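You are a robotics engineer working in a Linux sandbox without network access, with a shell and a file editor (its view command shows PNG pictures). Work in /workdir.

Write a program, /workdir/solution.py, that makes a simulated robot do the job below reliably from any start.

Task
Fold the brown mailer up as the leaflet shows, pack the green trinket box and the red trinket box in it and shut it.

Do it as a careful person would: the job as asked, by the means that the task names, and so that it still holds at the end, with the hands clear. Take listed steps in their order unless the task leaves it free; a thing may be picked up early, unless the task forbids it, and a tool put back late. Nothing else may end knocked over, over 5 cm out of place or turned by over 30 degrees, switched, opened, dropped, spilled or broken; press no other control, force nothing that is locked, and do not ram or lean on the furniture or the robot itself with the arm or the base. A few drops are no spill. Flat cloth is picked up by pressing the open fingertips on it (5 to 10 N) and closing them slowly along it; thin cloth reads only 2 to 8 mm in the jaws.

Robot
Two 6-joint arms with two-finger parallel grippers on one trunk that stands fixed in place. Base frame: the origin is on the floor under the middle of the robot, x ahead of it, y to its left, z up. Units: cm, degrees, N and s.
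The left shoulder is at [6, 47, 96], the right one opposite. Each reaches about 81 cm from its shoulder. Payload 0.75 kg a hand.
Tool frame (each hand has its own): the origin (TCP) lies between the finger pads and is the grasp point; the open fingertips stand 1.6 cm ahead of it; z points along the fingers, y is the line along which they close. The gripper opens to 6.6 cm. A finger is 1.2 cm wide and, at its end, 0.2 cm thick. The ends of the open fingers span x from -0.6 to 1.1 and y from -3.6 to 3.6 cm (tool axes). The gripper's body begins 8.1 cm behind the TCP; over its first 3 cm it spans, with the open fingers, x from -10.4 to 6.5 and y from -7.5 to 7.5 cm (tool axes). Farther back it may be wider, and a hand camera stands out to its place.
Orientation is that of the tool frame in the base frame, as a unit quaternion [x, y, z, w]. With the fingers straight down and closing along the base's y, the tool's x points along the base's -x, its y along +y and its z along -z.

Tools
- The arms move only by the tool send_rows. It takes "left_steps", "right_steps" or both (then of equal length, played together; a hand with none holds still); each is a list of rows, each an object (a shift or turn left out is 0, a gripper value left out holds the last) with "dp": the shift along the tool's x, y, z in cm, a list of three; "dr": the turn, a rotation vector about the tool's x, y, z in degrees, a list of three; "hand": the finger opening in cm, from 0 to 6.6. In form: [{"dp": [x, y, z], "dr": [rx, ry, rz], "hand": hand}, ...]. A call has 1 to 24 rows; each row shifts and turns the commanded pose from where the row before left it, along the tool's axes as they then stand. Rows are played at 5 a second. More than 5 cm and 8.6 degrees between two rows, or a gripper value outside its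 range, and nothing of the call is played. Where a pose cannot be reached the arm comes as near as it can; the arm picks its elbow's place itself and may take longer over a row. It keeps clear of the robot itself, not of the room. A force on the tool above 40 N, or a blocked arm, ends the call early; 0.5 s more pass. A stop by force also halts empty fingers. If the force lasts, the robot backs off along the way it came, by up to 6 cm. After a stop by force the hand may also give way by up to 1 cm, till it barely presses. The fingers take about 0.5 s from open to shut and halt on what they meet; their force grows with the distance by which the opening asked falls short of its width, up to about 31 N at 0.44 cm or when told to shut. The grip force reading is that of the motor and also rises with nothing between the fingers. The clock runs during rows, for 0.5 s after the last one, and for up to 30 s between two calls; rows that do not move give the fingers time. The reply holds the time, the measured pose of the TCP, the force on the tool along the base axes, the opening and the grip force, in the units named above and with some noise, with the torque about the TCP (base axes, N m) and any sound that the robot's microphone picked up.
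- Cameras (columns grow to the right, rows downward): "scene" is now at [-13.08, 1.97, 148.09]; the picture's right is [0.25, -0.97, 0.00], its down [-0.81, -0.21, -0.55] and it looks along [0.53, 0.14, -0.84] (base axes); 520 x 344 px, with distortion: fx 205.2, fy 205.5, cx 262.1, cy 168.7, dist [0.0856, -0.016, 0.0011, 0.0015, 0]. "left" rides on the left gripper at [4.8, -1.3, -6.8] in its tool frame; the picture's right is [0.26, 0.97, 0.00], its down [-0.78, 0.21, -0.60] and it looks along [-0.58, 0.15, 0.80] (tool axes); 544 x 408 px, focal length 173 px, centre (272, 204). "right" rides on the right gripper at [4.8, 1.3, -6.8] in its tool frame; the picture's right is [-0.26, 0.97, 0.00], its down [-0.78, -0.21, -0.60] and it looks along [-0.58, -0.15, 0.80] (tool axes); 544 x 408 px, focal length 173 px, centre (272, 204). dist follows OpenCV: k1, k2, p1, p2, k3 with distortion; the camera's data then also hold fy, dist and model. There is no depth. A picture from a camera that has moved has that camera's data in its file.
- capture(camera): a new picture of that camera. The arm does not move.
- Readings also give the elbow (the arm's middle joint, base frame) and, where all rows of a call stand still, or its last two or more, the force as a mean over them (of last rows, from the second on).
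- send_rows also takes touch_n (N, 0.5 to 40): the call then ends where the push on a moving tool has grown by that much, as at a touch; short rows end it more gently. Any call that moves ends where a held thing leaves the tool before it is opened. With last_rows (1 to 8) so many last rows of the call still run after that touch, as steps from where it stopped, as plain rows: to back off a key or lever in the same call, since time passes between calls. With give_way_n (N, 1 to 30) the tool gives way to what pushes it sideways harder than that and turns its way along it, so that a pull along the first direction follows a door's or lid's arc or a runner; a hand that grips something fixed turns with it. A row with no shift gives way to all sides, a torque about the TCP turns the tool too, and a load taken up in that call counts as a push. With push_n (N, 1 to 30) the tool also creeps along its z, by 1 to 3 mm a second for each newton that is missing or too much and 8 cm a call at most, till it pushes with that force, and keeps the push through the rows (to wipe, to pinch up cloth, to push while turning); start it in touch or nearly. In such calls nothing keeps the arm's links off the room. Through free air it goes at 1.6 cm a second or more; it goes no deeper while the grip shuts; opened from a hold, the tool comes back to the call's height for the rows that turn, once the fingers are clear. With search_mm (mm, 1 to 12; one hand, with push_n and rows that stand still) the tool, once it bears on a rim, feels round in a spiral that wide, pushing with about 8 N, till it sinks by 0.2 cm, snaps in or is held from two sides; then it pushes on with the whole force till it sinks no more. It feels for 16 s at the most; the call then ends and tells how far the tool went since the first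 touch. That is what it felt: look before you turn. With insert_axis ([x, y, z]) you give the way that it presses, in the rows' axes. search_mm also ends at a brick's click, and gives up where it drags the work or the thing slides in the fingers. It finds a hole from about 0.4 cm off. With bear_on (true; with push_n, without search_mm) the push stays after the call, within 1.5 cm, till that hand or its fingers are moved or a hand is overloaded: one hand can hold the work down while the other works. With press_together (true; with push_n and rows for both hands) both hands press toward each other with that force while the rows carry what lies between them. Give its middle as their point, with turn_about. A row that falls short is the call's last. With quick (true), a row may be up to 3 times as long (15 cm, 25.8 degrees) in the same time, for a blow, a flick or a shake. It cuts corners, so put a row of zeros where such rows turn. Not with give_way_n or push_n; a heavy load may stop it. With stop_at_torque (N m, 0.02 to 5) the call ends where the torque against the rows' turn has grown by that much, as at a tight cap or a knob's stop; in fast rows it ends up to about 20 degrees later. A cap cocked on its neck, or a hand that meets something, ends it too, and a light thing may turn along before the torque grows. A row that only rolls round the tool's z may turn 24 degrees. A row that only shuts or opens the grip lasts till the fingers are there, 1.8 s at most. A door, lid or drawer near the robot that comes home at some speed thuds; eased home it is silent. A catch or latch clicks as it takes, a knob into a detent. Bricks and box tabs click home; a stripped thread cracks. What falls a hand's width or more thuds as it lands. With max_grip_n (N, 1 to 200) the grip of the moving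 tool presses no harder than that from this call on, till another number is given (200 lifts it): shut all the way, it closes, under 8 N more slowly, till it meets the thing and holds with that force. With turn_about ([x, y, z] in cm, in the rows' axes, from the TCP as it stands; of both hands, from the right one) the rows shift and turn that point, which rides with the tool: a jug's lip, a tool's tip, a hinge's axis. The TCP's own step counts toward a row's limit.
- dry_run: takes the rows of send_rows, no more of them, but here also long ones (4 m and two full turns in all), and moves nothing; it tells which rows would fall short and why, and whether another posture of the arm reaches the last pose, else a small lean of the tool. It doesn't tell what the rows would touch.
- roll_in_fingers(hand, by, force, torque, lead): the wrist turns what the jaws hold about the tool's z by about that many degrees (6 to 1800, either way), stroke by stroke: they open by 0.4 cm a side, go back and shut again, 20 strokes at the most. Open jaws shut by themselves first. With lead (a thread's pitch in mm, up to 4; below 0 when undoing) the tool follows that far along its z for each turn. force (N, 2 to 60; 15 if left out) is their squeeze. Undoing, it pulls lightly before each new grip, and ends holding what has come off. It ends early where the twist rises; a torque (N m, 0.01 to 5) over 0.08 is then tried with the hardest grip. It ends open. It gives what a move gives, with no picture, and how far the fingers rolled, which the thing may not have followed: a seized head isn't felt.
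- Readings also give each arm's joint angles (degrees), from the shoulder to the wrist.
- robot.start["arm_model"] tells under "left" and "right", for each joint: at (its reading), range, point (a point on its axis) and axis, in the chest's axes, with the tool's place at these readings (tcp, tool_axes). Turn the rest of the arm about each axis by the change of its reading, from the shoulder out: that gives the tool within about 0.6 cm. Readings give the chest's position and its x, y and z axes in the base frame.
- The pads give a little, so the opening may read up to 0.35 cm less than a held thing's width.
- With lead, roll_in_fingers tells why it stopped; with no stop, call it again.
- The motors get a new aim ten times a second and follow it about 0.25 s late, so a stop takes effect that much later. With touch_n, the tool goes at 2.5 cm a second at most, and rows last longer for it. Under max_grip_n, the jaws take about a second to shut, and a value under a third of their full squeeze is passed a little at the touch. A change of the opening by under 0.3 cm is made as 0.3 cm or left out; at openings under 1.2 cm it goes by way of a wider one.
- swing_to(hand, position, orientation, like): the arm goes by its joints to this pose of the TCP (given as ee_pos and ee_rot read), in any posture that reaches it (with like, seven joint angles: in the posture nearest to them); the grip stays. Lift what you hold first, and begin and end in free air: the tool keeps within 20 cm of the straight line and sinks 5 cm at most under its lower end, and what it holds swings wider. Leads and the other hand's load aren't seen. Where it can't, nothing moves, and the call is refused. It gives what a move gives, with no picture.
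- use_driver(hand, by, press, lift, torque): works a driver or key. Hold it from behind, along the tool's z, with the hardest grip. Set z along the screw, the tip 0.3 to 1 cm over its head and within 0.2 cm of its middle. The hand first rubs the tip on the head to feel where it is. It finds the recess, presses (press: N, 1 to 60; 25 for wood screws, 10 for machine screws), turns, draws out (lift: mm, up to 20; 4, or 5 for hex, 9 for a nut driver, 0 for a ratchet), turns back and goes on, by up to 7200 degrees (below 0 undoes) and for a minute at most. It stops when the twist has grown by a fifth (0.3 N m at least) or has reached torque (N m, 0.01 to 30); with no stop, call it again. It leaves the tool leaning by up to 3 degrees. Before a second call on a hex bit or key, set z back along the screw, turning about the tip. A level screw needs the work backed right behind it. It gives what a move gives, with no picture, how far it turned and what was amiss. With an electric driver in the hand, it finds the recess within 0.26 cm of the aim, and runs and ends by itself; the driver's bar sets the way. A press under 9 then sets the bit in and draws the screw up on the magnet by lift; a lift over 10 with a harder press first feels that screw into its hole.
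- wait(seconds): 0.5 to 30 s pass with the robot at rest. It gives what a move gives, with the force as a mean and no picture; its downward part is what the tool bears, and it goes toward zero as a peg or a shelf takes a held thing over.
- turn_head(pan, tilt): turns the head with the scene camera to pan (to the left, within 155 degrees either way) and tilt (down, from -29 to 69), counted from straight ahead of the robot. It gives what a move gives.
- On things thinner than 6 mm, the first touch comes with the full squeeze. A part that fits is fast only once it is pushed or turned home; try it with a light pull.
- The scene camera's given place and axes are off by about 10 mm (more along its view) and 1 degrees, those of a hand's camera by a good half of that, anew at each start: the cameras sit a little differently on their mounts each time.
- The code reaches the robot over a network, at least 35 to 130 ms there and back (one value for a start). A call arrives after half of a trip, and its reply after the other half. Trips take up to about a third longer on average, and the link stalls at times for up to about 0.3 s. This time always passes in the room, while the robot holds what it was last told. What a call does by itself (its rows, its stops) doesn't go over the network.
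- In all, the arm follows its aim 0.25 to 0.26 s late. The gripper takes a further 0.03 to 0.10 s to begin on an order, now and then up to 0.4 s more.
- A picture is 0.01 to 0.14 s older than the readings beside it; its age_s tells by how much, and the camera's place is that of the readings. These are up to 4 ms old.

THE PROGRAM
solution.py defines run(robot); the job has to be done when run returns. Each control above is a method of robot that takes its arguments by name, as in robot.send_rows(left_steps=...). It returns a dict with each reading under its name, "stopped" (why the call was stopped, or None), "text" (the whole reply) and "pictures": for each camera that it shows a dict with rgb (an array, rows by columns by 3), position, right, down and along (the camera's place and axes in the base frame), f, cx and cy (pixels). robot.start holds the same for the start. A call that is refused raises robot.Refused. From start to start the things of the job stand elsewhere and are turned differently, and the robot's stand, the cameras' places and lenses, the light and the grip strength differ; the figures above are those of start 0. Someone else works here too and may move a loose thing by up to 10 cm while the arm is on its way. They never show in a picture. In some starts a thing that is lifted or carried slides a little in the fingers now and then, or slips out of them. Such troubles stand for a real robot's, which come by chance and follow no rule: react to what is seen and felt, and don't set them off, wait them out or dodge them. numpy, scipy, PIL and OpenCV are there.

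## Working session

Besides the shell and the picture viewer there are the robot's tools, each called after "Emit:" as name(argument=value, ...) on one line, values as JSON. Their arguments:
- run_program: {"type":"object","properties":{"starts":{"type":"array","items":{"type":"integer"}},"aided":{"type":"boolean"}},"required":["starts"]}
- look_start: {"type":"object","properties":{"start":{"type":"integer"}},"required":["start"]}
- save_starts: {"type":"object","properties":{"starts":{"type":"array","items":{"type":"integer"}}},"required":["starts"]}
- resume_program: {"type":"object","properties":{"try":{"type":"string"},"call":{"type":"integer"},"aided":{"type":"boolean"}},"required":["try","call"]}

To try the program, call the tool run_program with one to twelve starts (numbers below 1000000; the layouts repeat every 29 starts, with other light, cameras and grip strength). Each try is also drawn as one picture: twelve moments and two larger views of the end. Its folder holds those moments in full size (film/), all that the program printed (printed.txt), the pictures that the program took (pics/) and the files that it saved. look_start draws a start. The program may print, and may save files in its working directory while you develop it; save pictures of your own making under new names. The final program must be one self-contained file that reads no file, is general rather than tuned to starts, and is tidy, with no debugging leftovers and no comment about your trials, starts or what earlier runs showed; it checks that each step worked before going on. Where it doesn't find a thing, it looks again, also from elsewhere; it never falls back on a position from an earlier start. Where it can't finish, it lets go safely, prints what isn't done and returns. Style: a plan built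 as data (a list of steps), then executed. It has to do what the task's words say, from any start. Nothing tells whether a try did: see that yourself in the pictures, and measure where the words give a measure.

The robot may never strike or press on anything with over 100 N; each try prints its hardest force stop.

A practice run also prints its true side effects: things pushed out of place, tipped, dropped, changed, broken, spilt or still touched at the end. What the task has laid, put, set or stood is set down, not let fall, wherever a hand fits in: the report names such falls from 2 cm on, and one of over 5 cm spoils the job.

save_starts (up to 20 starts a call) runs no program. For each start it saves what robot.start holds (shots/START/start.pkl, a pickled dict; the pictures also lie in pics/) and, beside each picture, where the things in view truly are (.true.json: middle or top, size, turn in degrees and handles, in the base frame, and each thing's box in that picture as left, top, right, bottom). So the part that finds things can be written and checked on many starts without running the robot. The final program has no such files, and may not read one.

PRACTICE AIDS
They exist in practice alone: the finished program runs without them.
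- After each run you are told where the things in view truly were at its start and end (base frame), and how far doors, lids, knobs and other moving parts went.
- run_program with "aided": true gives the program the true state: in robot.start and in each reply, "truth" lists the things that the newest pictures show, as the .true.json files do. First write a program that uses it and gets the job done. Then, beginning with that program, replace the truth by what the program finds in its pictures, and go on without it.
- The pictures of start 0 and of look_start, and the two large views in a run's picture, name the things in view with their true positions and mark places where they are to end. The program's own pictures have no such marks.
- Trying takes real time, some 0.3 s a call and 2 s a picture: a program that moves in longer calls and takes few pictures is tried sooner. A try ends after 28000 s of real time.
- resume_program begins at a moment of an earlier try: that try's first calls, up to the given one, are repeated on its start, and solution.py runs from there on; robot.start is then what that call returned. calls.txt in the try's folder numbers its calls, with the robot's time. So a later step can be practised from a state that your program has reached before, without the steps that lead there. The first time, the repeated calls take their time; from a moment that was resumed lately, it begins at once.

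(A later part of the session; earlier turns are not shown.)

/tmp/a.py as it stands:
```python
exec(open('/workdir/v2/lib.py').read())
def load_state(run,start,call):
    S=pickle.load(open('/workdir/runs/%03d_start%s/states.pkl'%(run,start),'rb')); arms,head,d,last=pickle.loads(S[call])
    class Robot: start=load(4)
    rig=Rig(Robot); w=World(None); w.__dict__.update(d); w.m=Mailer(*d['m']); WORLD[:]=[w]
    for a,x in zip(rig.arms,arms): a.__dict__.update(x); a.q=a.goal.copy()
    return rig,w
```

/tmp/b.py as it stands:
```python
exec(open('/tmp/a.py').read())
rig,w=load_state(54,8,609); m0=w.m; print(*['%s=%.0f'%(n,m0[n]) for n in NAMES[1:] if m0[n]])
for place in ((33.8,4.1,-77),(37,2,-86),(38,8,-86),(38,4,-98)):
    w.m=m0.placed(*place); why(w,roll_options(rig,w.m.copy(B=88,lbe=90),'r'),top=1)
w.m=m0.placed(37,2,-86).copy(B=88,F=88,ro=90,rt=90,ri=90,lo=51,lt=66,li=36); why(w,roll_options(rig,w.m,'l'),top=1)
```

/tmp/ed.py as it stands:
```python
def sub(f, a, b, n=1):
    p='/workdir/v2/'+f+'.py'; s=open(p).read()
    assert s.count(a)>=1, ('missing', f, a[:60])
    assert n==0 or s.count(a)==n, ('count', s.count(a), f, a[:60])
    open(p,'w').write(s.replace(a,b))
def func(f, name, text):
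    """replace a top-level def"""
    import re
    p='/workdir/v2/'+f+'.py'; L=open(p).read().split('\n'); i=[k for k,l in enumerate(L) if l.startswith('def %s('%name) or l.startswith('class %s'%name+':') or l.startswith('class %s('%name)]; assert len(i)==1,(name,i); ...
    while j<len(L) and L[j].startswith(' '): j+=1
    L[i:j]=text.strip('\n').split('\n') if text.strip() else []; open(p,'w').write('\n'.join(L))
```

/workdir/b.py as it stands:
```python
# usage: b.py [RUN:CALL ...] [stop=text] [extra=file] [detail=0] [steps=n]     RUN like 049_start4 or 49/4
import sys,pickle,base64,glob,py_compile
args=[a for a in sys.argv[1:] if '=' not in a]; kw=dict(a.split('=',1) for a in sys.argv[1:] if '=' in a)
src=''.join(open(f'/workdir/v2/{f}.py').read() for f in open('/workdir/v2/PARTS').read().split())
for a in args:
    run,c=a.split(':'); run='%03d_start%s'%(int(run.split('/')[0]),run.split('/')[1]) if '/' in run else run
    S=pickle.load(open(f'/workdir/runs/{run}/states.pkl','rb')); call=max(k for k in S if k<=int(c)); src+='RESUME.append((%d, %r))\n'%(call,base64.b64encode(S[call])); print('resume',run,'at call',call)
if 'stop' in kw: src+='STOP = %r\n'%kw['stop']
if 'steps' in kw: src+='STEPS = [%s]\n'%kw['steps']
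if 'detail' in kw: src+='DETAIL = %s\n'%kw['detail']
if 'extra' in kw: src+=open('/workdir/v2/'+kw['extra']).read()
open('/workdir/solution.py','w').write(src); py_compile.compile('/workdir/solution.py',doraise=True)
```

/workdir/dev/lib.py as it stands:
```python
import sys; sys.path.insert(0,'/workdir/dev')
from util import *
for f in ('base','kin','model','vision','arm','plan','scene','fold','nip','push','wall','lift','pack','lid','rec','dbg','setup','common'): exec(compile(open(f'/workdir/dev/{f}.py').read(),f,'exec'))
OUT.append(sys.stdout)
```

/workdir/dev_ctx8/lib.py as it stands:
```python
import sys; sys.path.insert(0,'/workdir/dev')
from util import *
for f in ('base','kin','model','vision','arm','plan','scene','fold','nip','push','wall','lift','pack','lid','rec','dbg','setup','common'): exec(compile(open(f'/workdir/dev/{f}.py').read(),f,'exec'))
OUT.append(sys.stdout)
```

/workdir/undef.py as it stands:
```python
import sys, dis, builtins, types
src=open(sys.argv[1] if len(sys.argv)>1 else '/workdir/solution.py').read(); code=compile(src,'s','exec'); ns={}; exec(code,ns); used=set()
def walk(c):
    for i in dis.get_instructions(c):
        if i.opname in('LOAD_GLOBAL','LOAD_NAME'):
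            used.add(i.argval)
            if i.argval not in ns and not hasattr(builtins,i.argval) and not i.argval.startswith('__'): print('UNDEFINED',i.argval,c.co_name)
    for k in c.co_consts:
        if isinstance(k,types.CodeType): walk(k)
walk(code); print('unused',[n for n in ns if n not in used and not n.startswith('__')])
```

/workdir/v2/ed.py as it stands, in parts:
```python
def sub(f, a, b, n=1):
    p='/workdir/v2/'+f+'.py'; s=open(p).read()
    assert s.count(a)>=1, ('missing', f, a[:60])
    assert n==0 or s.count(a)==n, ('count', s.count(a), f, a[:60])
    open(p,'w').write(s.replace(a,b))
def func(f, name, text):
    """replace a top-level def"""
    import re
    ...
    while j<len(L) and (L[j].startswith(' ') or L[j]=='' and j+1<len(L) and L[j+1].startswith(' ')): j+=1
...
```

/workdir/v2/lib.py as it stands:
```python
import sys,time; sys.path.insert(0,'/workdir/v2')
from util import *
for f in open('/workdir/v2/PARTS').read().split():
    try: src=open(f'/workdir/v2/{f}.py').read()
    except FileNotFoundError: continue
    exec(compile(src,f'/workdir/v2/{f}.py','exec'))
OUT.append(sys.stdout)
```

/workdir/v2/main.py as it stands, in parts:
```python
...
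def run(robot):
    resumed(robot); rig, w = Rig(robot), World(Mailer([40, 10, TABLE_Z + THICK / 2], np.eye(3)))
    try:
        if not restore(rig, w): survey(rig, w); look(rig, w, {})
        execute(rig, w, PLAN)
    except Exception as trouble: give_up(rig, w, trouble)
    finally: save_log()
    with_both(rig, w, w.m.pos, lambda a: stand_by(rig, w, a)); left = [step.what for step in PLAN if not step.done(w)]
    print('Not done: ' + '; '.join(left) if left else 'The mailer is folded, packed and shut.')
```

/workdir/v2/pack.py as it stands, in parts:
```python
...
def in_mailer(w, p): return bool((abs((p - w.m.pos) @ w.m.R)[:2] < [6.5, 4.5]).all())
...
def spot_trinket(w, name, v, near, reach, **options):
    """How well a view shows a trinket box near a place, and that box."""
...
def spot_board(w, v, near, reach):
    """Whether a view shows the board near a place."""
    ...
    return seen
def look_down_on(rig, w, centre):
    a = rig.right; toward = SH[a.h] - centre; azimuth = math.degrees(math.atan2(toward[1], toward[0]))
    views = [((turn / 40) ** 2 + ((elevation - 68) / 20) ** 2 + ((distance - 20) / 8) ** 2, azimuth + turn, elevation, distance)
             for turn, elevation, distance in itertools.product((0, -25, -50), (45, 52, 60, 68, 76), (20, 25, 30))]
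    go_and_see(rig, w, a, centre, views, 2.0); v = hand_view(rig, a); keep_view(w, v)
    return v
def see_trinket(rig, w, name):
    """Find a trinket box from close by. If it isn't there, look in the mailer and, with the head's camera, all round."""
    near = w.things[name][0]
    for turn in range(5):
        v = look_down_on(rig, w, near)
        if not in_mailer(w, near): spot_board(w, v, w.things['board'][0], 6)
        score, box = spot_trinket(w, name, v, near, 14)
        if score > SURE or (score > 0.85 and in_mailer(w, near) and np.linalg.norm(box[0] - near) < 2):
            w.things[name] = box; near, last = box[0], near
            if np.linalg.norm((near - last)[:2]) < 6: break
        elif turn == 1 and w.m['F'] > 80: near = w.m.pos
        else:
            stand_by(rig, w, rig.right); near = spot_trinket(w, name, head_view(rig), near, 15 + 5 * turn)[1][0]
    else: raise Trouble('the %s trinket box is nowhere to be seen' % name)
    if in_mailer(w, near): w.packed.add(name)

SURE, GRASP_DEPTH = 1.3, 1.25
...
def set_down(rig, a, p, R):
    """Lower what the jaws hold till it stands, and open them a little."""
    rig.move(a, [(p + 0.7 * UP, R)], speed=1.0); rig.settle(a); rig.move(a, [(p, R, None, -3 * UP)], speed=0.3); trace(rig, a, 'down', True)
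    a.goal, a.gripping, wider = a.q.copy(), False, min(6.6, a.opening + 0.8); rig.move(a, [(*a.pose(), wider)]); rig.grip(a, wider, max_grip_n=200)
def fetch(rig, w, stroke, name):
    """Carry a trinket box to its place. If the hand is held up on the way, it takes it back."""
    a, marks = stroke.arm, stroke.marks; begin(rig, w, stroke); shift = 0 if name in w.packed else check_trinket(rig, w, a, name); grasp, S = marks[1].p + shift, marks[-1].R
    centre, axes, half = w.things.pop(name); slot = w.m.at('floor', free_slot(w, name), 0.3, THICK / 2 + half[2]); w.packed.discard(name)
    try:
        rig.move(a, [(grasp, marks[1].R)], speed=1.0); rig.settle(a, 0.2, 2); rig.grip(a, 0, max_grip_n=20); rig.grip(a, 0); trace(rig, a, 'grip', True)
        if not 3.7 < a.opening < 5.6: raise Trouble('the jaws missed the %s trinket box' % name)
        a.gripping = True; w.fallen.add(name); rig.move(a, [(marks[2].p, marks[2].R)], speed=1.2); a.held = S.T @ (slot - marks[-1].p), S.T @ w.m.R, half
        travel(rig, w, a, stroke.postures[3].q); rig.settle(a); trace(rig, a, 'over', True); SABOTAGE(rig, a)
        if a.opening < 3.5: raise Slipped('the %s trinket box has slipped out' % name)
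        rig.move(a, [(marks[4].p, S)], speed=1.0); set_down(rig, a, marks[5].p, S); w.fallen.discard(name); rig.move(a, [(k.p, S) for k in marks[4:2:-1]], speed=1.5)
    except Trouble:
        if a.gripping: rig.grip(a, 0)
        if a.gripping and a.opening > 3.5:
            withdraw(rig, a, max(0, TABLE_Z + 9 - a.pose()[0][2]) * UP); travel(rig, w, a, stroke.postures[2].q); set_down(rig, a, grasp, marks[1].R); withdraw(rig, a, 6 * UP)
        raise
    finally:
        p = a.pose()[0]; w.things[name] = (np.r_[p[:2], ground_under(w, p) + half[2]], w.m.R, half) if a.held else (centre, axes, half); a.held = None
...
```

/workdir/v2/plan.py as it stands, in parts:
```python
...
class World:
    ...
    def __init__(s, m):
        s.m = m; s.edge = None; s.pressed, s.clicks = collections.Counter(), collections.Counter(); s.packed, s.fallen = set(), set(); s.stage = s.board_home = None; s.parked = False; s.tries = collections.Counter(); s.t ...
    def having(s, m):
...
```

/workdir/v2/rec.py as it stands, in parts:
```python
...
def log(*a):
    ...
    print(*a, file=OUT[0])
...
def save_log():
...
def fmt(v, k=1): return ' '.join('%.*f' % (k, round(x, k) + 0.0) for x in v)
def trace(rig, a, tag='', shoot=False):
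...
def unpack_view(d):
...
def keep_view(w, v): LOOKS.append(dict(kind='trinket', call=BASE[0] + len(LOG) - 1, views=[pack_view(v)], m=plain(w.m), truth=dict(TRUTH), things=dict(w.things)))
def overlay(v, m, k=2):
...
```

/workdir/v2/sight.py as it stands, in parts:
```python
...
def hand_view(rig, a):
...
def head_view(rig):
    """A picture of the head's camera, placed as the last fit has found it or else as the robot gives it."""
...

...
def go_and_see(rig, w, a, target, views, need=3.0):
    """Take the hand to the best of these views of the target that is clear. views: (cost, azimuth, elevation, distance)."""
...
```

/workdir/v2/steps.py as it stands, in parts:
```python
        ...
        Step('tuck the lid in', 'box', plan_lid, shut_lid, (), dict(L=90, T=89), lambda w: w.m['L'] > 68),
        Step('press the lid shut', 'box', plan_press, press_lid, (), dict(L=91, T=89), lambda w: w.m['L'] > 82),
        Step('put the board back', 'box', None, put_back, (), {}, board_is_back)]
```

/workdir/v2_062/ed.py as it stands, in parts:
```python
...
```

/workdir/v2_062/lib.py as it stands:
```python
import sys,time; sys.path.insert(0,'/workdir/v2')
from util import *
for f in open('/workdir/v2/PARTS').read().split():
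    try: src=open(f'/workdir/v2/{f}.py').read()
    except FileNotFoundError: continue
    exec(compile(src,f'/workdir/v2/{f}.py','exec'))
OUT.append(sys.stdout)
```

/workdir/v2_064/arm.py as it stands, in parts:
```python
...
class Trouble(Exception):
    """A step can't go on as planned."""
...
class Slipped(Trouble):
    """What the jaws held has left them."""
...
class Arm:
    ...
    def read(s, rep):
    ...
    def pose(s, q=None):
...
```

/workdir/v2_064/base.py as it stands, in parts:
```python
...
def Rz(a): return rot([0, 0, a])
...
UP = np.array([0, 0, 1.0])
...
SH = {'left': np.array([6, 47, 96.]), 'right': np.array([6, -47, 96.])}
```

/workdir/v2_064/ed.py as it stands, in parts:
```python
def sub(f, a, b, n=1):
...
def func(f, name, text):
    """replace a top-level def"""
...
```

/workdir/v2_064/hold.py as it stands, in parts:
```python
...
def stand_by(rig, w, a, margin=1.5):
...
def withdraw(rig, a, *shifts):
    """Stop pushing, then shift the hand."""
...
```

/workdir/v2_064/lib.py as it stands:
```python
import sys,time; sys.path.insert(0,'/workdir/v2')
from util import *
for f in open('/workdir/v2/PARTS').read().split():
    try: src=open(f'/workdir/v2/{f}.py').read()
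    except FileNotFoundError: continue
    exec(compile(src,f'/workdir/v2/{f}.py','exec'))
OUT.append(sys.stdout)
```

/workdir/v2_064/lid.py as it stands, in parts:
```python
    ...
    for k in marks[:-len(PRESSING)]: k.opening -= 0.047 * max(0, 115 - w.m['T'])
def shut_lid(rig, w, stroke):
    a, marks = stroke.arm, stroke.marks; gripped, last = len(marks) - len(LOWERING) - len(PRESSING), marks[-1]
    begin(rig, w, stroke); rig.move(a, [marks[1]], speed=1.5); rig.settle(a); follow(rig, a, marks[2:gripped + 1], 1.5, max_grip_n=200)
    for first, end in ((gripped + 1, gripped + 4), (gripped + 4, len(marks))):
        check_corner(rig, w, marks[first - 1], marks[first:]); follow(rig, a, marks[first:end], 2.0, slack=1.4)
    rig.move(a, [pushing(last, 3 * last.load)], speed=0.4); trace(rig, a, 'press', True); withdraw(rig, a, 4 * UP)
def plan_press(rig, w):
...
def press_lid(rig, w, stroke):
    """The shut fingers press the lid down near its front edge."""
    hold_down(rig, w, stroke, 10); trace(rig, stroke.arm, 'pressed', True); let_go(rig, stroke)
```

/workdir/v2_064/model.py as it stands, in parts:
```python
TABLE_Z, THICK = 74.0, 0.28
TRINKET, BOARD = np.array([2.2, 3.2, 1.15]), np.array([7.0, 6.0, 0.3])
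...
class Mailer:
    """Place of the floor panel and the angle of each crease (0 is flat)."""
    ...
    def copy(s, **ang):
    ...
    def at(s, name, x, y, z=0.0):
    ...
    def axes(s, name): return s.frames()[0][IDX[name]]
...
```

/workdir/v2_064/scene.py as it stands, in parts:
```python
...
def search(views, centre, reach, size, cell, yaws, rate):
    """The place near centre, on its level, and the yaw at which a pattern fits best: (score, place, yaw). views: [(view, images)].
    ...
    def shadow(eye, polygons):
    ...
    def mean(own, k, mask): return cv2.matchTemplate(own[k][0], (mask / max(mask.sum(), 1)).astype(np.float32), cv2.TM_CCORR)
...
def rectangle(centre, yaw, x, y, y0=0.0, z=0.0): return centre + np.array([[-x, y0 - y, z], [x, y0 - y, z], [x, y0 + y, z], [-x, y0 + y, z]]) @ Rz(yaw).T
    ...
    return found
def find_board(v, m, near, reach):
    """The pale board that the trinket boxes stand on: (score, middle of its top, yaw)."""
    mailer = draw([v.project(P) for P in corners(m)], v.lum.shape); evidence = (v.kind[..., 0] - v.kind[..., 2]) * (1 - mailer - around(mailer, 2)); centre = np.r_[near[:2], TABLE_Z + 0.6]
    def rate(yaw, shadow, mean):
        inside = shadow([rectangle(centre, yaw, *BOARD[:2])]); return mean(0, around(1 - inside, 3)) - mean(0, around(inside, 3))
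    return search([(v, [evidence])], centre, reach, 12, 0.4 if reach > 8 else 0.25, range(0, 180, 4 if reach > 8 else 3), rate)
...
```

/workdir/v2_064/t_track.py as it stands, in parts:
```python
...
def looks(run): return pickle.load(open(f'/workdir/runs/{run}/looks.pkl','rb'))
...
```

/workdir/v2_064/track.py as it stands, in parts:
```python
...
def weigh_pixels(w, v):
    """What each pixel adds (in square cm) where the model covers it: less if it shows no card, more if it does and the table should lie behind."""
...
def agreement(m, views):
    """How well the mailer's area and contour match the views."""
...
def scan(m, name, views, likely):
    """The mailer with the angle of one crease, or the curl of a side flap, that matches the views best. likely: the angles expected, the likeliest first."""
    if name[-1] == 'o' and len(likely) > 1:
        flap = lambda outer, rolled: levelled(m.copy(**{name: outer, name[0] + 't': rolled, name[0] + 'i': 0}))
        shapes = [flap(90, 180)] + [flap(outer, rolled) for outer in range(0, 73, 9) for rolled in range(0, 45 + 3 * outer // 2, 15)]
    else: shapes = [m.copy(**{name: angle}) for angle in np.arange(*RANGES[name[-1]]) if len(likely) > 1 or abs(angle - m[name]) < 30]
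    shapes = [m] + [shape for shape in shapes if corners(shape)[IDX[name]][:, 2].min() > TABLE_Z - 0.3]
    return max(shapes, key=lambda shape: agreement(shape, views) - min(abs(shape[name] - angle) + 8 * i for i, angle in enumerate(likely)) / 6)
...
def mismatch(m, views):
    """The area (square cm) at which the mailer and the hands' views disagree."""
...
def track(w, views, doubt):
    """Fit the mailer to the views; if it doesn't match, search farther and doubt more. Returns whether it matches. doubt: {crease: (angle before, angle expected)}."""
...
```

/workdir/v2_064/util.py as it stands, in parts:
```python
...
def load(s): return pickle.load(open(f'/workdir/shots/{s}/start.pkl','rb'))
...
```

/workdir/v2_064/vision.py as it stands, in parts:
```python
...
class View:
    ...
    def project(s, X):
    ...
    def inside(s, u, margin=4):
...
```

View /workdir/runs/065_start37/film.png

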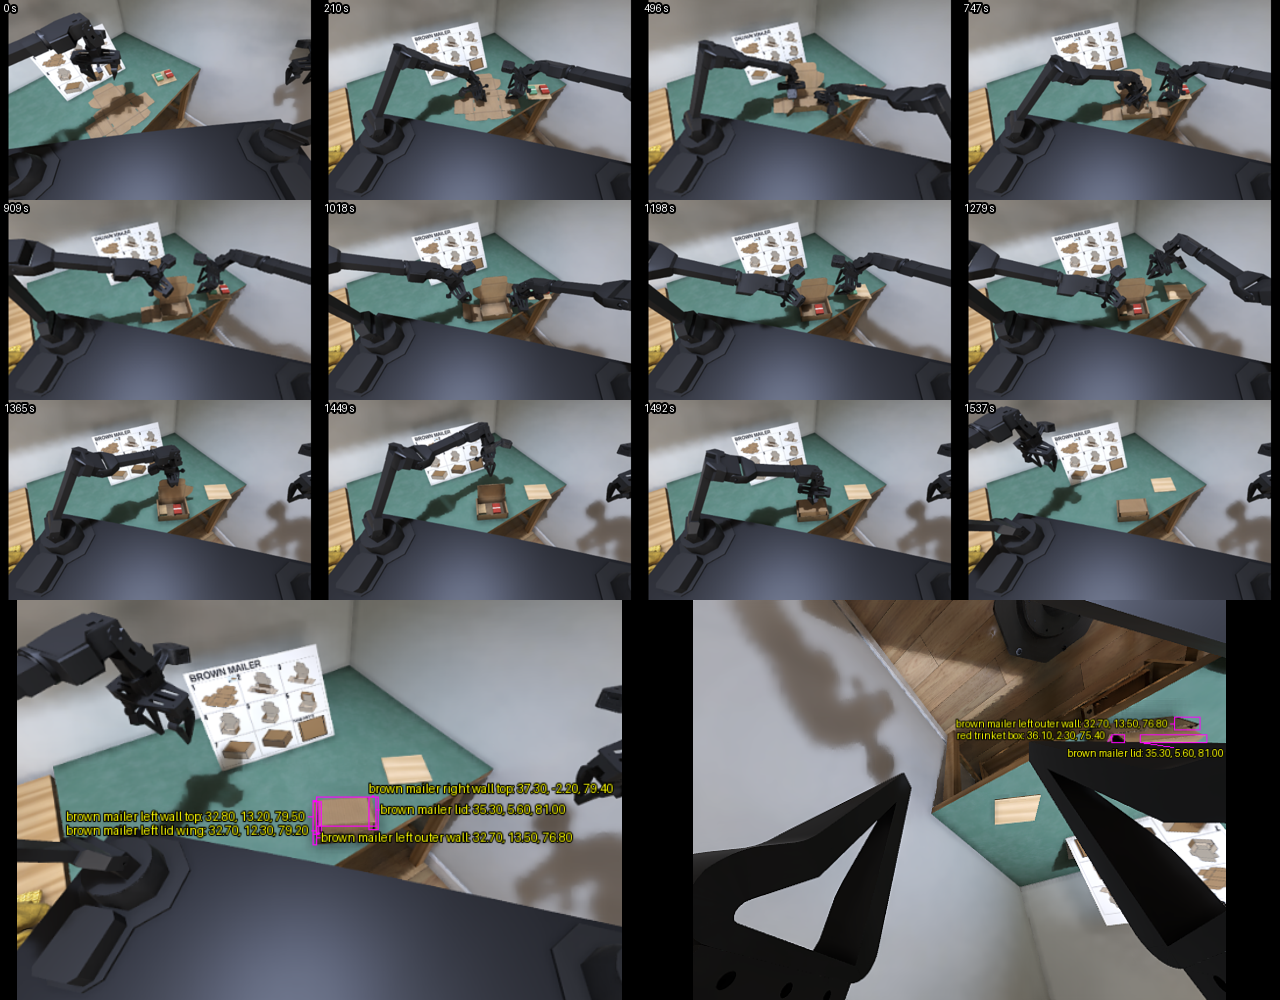

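```bash
cd /workdir; cat > /tmp/v1.py <<'E'
exec(open('/tmp/a.py').read())
ims=[]
for s,c0,ks in ((37,797,(0,)),(43,807,(0,1)),(49,790,(0,)),(32,862,(0,)),(31,813,(0,))):
    L=[e for e in pickle.load(open(f'/workdir/runs/065_start{s}/looks.pkl','rb')) if e['kind']=='trinket' and e['call']>c0]
    for k in ks:
        e=L[k]; v=unpack_view(e['views'][0]); m=Mailer(*e['m']); u=v.project(m.pos[None]+UP)[0].astype(int); x0=int(np.clip(u[0]-100,0,344)); y0=int(np.clip(u[1]-80,0,248))
        ims.append(cv2.resize(v.rgb[y0:y0+160,x0:x0+200],None,fx=2,fy=2,interpolation=cv2.INTER_CUBIC))
cv2.imwrite('/workdir/view/a.png',np.vstack([np.hstack(ims[:3]),np.hstack(ims[3:6])])[...,::-1])
E
python3 /tmp/v1.py
```

```text
(no output)
```

View /workdir/view/a.png

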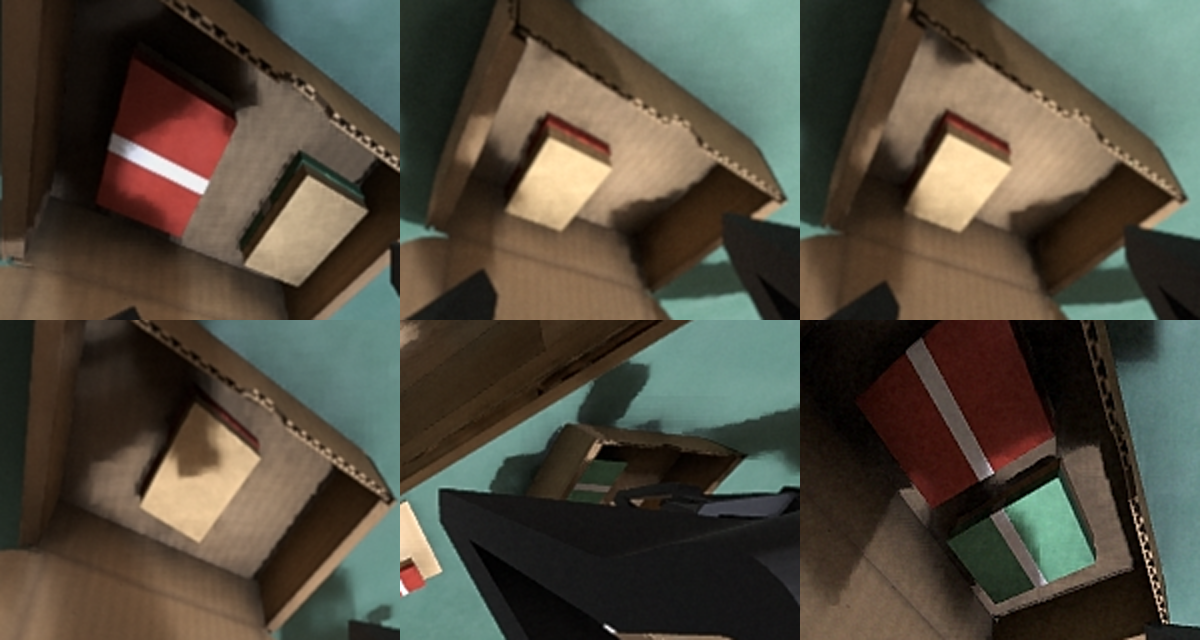

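```bash
cd /workdir; cat > /tmp/v2.py <<'E'
exec(open('/tmp/a.py').read())
L=[e for e in pickle.load(open('/workdir/runs/065_start37/looks.pkl','rb')) if e['kind']=='look' and e['call']>960]
rig,w=load_state(65,37,971); ims=[]
for e in L[1:2]:
    views=[unpack_view(d) for d in e['views']]; w.m=Mailer(*e['m']); w.things=e['things']; w.packed=e['packed']; print(e['doubt'], w.m['L'], w.m['T'])
    for v in views: weigh_pixels(w,v)
    got=Mailer(*e['got'])
    for Lid in (66,70,73,76,80,85,91,94):
        print(Lid,[ (T,int(agreement(got.copy(L=Lid,T=T),views)),int(mismatch(got.copy(L=Lid,T=T),views))) for T in (89,101,119)])
    for m in (got, got.copy(L=73,T=101)):
      for v in views:
        u=v.project(m.pos[None]+3*UP)[0].astype(int); k=2 if v.arm else 4; im=overlay(v,m,k); h=160; y0=int(np.clip(u[1]*k-h,0,im.shape[0]-2*h)); x0=int(np.clip(u[0]*k-200,0,im.shape[1]-400)); ims.append(im[y0:y0+2*h,x0:x0+400])
cv2.imwrite('/workdir/view/a.png',np.vstack([np.hstack(ims[:3]),np.hstack(ims[3:6])])[...,::-1])
E
python3 /tmp/v2.py
```

```text
{'L': (np.float64(73.6205301882699), 91), 'T': (np.float64(119.57357426323819), 89)} 91.0 89.0
66 [(89, 615, 16), (101, 728, 3), (119, 703, 3)]
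70 [(89, 659, 13), (101, 778, 0), (119, 769, 0)]
73 [(89, 686, 11), (101, 803, 0), (119, 806, 0)]
76 [(89, 696, 9), (101, 799, 0), (119, 804, 0)]
80 [(89, 666, 6), (101, 760, 3), (119, 767, 3)]
85 [(89, 712, 5), (101, 733, 5), (119, 732, 5)]
91 [(89, 729, 5), (101, 718, 5), (119, 719, 5)]
94 [(89, 739, 5), (101, 739, 5), (119, 738, 5)]
```

View /workdir/view/a.png

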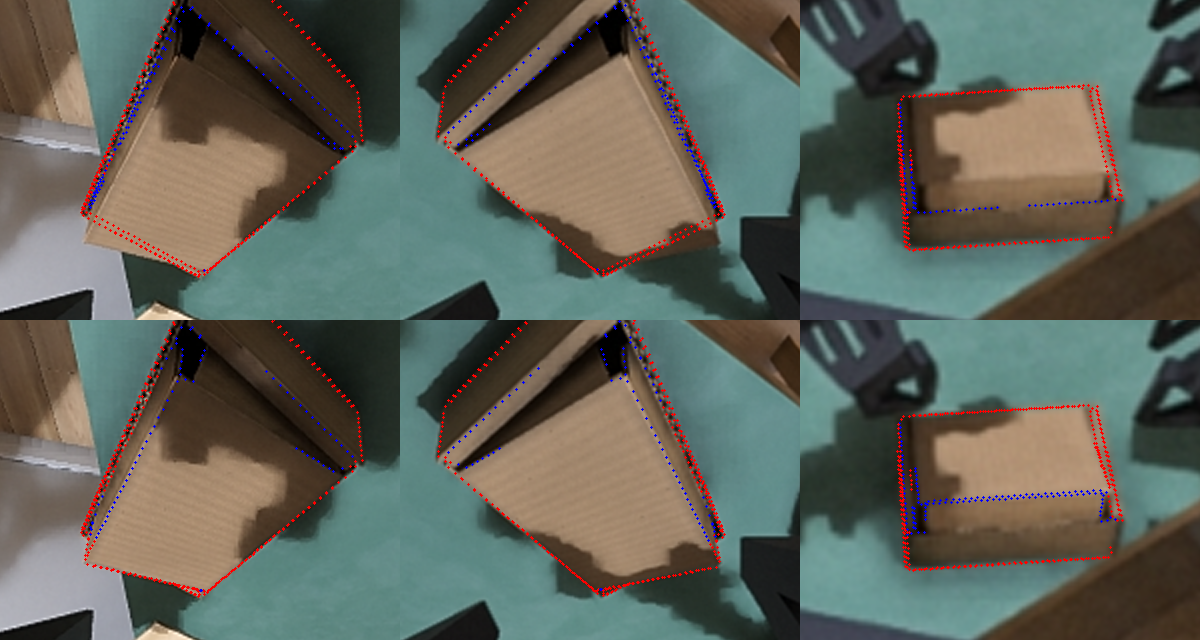

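```bash
cd /workdir; grep -h '^ *press [lr]\|^ *pressed [lr]' runs/06[245]_*/out.txt | sed 's/.*e\[\(.*\)\] F\[\([^]]*\)\].*/\1|\2/' | awk -F'[ |]' '{printf "%s(%s) ",$3,$6}'; echo; cat v2/vision.py | sed -n 1,45p | cut -c1-260
```

```text
-2(11) 1(11) -1(6) -1(13) 0(8) 21(16) 8(13) 6(18) 7(20) -8(1) -12(2) -17(2) 6(17) -9(3) 1(8) -1(9) -1(10) 24(26) 0(9) 0(14) -3(6) -2(14) 0(13) -2(4) -1(3) -3(10) -2(8) -2(13) 0(6) -1(10) -1(11) -2(10) -2(3) 0(11) -2(6) 1(11) -2(12) 

TABLE_HUE = np.array([-0.33, 0.08], np.float32)
FINGER = np.array([[1.491, 1.47, -1.5], [0.863, 0.174, 1.516], [0.863, 0, 1.516], [-0.096, 0, 1.491], [-1.675, 0.429, -3.0]])
def sample(img, uv):
    uv = np.asarray(uv, np.float32); flat = uv.reshape(-1, uv.shape[-2], 2) if uv.ndim > 2 else uv[None]
    out = cv2.remap(img, flat[..., 0], flat[..., 1], cv2.INTER_LINEAR, borderMode=cv2.BORDER_REPLICATE)
    return out.reshape(uv.shape[:-1] + img.shape[2:])
def ramp(x, a, b): return np.clip((x - a) / (b - a), 0, 1)
def chroma(rgb):
    g = np.log(cv2.GaussianBlur(rgb.astype(np.float32), (0, 0), 0.7) + 4)
    return np.dstack([g[..., 0] - g[..., 1], g[..., 1] - g[..., 2]])

class View:
    """A picture with the place of its camera."""
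    def __init__(s, pic, eye, axes):
        s.rgb = pic['rgb']; s.eye = np.array(eye, float); s.axes = np.array(axes, float)
        s.f = np.array([pic['f'], pic.get('fy', pic['f'])]); s.c = np.array([pic['cx'], pic['cy']]) - 0.5
        s.dist = pic.get('dist'); s.eye0, s.axes0 = s.eye.copy(), s.axes.copy()
        s.info = np.diag(1 / np.array([1.5] * 3 + [4.0] * 3) ** 2)
        s.img = cv2.GaussianBlur(s.rgb.astype(np.float32), (0, 0), 0.5); s.hidden = np.zeros(s.rgb.shape[:2], np.uint8)
    def project(s, X):
        x = (np.asarray(X) - s.eye) @ s.axes; u = x[..., :2] / np.maximum(x[..., 2:], 0.05)
        if s.dist is not None:
            k1, k2, p1, p2, k3 = s.dist; a, b = u[..., 0], u[..., 1]; r = np.minimum(a * a + b * b, 3.0); k = 1 + r * (k1 + r * (k2 + r * k3))
            u = np.stack([a * k + 2 * p1 * a * b + p2 * (r + 2 * a * a), b * k + p1 * (r + 2 * b * b) + 2 * p2 * a * b], -1)
        return s.c + s.f * u
    def classify(s):
        """How much each pixel looks like card, like something behind it, like the green table; the table gives the white balance."""
        c = chroma(s.rgb); s.lum = lum = s.img.mean(-1); seen = 1.0 - s.hidden; table = (c[..., 0] < -0.18) & (lum > 30) & (s.hidden == 0)
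        s.hue = c = c - (np.median(c[table], 0) - TABLE_HUE if table.sum() > 500 else 0); s.bright = np.percentile(lum[table], 80) if table.sum() > 500 else 120.0
        card = ramp(c[..., 0], 0.0, 0.1) * ramp(c[..., 1], 0.05, 0.14) * ramp(c[..., 0], 0.7, 0.55) * ramp(lum, 8, 16)
        green = ramp(c[..., 0], -0.1, -0.22) * ramp(c[..., 1], -0.12, -0.04) * ramp(lum, 8, 14)
        pale = ramp(lum / s.bright, 0.55, 0.75) * ramp(c[..., 0], 0.1, 0.04)
        s.kind = (np.dstack([card, np.maximum(green, pale), green]) * seen[..., None]).astype(np.float32)
    def inside(s, u, margin=4):
        h, w = s.rgb.shape[:2]
        return (u[..., 0] > margin) & (u[..., 0] < w - 1 - margin) & (u[..., 1] > margin) & (u[..., 1] < h - 1 - margin)

def rim_points(frames, ix):
    R, t = frames[:2]; k = RIM_OWNER[ix]
    return np.einsum('nij,nj->ni', R[k], RIM[ix]) + t[k]
def outline(v, frames):
    """The card's visible contour: rim numbers, pixels, outward normals and whether more card lies behind."""
    R = frames[0][RIM_OWNER]; X = rim_points(frames, slice(None)); d = X - v.eye; z = d @ v.axes[:, 2]
    out = np.einsum('nij,nj->ni', R, RIM_OUT); up = R[:, :, 2] * RIM_FACE[:, None]; u = v.project(X)
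```

```bash
cd /workdir; python3 - <<'E'
exec(open('/workdir/v2/ed.py').read())
sub('scene',"def find_board(",'''def find_underside(v, near, reach):
    """A trinket box that lies upside down, by its pale bottom, which stands out on all four sides: (score, middle of that bottom, yaw)."""
    images = [np.log(v.lum + 8) + 1.5 * np.minimum(v.hue[..., 1], 0.45), v.kind[..., 0]]
    def rate(yaw, shadow, mean):
        def step(turn, half, across):
            inner, outer = (mean(0, shadow([rectangle(near, yaw + turn, across - 0.4, 0.15, half + beyond)])) for beyond in (-0.35, 0.35)); return np.tanh((inner - outer) / 0.25)
        steps = [step(turn, *sizes) for turn, sizes in zip((0, 90, 180, 270), ((3.1, 2.1), (2.1, 3.1)) * 2)]
        return (np.min(steps, 0) + np.mean(steps, 0)) * mean(1, shadow([rectangle(near, yaw, 1.9, 2.9)]))
    return search([(v, images)], near, reach, 5, 0.2, range(0, 180, 5), rate)
def find_board(''')
E
cat > /tmp/v3.py <<'E'
exec(open('/tmp/a.py').read())
import glob
for s in (37,43,49,28,31,46,10):
    L=[e for e in pickle.load(open(f'/workdir/runs/065_start{s}/looks.pkl','rb')) if e['kind']=='trinket' and e['call']>740][:9]; out=[]
    for e in L:
        v=unpack_view(e['views'][0]); m=Mailer(*e['m']); aim=v.eye+v.axes[:,2]*20; t=time.time()
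        near=m.pos if np.linalg.norm((v.eye-m.pos)[:2])<17 else np.array([50,-20,0.]); sc,p,yaw=find_underside(v,np.r_[near[:2],TABLE_Z+2.58],14)
        out.append('%s%.2f[%s]%.0f'%('M' if near is m.pos else 'b',sc,fmt(((p-m.pos)@m.R)[:2]),(yaw-m.yaw+90)%180-90))
    print(s,*out,'%.1fs'%(time.time()-t))
E
python3 /tmp/v3.py
```

```text
37 b1.47[33.6 5.5]-79 b1.74[12.4 -4.7]-24 M1.20[-2.1 0.7]46 b1.53[30.5 6.6]-65 b1.59[32.5 13.5]25 M2.00[-6.5 0.8]-5 M1.79[-5.9 0.8]5 b1.62[33.9 8.9]-61 b1.04[28.0 15.4]14 0.2s
43 b1.41[30.3 4.5]23 b1.90[30.3 2.8]23 M1.74[2.2 2.4]3 M1.74[2.2 2.4]3 M1.65[2.2 2.4]3 b0.74[40.3 -1.1]-57 b0.59[41.2 2.0]-37 M1.63[2.3 2.4]3 M1.87[2.1 2.2]3 0.2s
49 b1.13[33.3 7.0]39 M1.49[3.0 -2.4]34 b1.45[27.7 6.5]54 M1.98[6.9 -1.0]-1 b1.34[12.9 1.8]34 b1.30[13.0 1.3]34 M1.89[0.5 -0.4]-11 M1.90[0.5 -0.4]-6 M1.88[0.5 -0.4]-11 0.2s
28 b0.94[27.2 1.3]-24 b1.36[8.2 0.1]-64 M1.32[-1.6 0.3]-13 b1.02[24.3 -8.8]-63 b1.04[31.5 4.7]-64 b1.28[29.5 1.1]-54 b1.95[21.5 -7.3]-24 M1.35[6.5 -3.9]-49 b1.23[8.2 0.1]-15 0.2s
31 b1.26[25.5 3.9]10 M1.29[-1.7 0.9]40 b1.35[20.2 12.5]65 b1.47[24.6 9.9]-10 M1.21[-9.6 3.1]-0 M1.19[-9.5 -0.9]-0 b1.06[25.2 7.7]13 b0.89[10.8 23.8]88 0.2s
46 b1.20[34.2 -2.0]-41 b1.48[28.6 -7.3]-66 M1.06[-9.1 -1.5]4 b1.76[28.7 3.3]-26 b1.49[32.4 6.6]54 M1.20[-2.6 -5.7]84 b1.47[31.4 0.4]-66 b1.27[24.1 12.3]-86 0.2s
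10 b1.16[26.0 10.3]-28 b1.32[33.3 -7.9]72 M1.18[-2.0 0.9]47 b1.79[27.2 7.9]-68 b1.58[18.2 -4.6]-63 M1.23[8.0 -3.2]-28 b1.01[24.0 7.6]-3 b0.52[18.3 15.4]52 b0.52[18.5 15.1]62 0.4s
```

```bash
cd /workdir; python3 - <<'E'
exec(open('/workdir/v2/ed.py').read())
func('pack','look_down_on','''
def look_down_on(rig, w, centre):
    """The right hand's view of a place, with the left hand out of its way."""
    a = rig.right; toward = SH[a.h] - centre; azimuth = math.degrees(math.atan2(toward[1], toward[0]))
    if np.linalg.norm((rig.left.pose()[0] - centre)[:2]) < 12: stand_by(rig, w, rig.left)
    views = [((turn / 40) ** 2 + ((elevation - 68) / 20) ** 2 + ((distance - 20) / 8) ** 2, azimuth + turn, elevation, distance)
             for turn, elevation, distance in itertools.product((0, -25, -50), (45, 52, 60, 68, 76), (20, 25, 30))]
    go_and_see(rig, w, a, centre, views, 2.0); v = hand_view(rig, a); keep_view(w, v)
    return v
''')
func('pack','see_trinket','''
def see_upside_down(rig, w, name):
    """A trinket box that has fallen on one of the mailer's walls may lie upside down inside."""
    score, top, yaw = find_underside(look_down_on(rig, w, w.m.pos), w.m.at('floor', 0, 0, THICK / 2 + 2 * TRINKET[2]), 6); log('    underside %.2f' % score, fmt((top - w.m.pos) @ w.m.R))
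    if score < 1.6 or w.m['F'] < 80 or not in_mailer(w, top): raise Trouble('the %s trinket box is nowhere to be seen' % name)
    return top - TRINKET[2] * UP, Rz(yaw), TRINKET
def see_trinket(rig, w, name):
    """Find a trinket box from close by. If it isn't there, look in the mailer and, with the head's camera, all round."""
    near = expected = w.things[name][0]; set_in_mailer = in_mailer(w, near) and name not in w.fallen
    for turn in range(5):
        v = look_down_on(rig, w, near)
        if not in_mailer(w, near): spot_board(w, v, w.things['board'][0], 6)
        score, box = spot_trinket(w, name, v, near, 1.5 if set_in_mailer and not turn else 14)
        if score > SURE or (score > 0.7 and set_in_mailer and np.linalg.norm(box[0] - expected) < 1.2):
            w.things[name] = box; near, last = box[0], near
            if np.linalg.norm((near - last)[:2]) < 6: break
        elif turn == 1 and w.m['F'] > 80: near = w.m.pos
        else:
            stand_by(rig, w, rig.right); near = spot_trinket(w, name, head_view(rig), near, 15 + 5 * turn)[1][0]
    else: w.things[name] = see_upside_down(rig, w, name)
    if in_mailer(w, w.things[name][0]): w.packed.add(name)
''')
sub('pack',"trace(rig, a, 'down', True)\n","trace(rig, a, 'down', True)\n    if a.opening < 3.5: raise Slipped('the trinket box has slipped out')\n")
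sub('pack',"raise Slipped('the %s trinket box has slipped out' % name)","raise Slipped('the trinket box has slipped out')")
# lid
sub('track',"    shapes = [m] + [shape for shape in shapes if","    if name == 'L' and likely[0] > 68: shapes += [m.copy(L=angle, T=176 - angle) for angle in np.arange(62, 86, 2.5)]\n    shapes = [m] + [shape for shape in shapes if")
sub('plan',"s.parked = False;","s.parked = s.lid_down = False;")
sub('lid',"trace(rig, a, 'press', True); withdraw(rig, a, 4 * UP)","trace(rig, a, 'press', True); feel_lid(w, stroke); withdraw(rig, a, 4 * UP)")
sub('lid',"trace(rig, stroke.arm, 'pressed', True); let_go","trace(rig, stroke.arm, 'pressed', True); feel_lid(w, stroke); let_go")
sub('lid',"def shut_lid(","def feel_lid(w, stroke):\n    \"\"\"Note whether the fingers that press on the lid are level with the box's top.\"\"\"\n    w.lid_down = abs(stroke.arm.pose()[0][2] - stroke.marks[-1].p[2]) < 0.6\ndef shut_lid(")
sub('steps',"lambda w: w.m['L'] > 82)","lambda w: w.lid_down and w.m['L'] > 82)")
E
cat > /tmp/v4.py <<'E'
exec(open('/tmp/a.py').read())
import glob
rig,w=load_state(65,37,971)
for d in sorted(glob.glob('/workdir/runs/06[45]_start*')):
    out=[]
    for e in [e for e in pickle.load(open(d+'/looks.pkl','rb')) if e['kind']=='look' and 'L' in e['doubt'] and e['doubt']['L'][-1]>68]:
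        views=[unpack_view(x) for x in e['views']]; w.m=Mailer(*e['m']); w.things=e['things']; w.packed=e['packed']; w.edge=e['edge']; w.pressed.update(l=1,r=1); w.clicks.update(l=1,r=1)
        ok=track(w,views,e['doubt']); out.append('L%.0f/T%.0f(true %.0f)'%(w.m['L'],w.m['T'],e['truth']['brown mailer lid']['now']))
    print(d[14:],*out)
E
python3 /tmp/v4.py 2>&1 | grep -v mis
```

```text
064_start30 L87/T95(true 91)
064_start33 L18/T65(true 16) L85/T90(true 91)
064_start34 L91/T86(true 91)
064_start36 L91/T85(true 91)
064_start38 L84/T91(true 91)
064_start39 L84/T92(true 91)
064_start42 L22/T61(true 20) L92/T85(true 91)
064_start44 L84/T92(true 91)
064_start48 L92/T84(true 91)
064_start50 L41/T125(true 13) L88/T88(true 91)
064_start53 L91/T85(true 91)
064_start56 L23/T61(true 21) L83/T92(true 91)
065_start10 L92/T84(true 91)
065_start28 L91/T86(true 91)
065_start31 L84/T92(true 91)
065_start32 L89/T88(true 91)
065_start37 L74/T120(true 73) L74/T120(true 73)
065_start43
065_start46 L92/T85(true 91)
065_start49
```

```bash
cd /workdir; python3 - <<'E'
exec(open('/workdir/v2/ed.py').read())
sub('steps',"w.lid_down and w.m['L'] > 82","w.lid_down and w.m['L'] > 79")
sub('main',"    finally: save_log()\n","    save_log()\n")
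E
python3 b.py; cd /tmp && python3 /workdir/undef.py
```

```text
unused ['run', 'sys', 'unpack_view', 'overlay', 'why']
```

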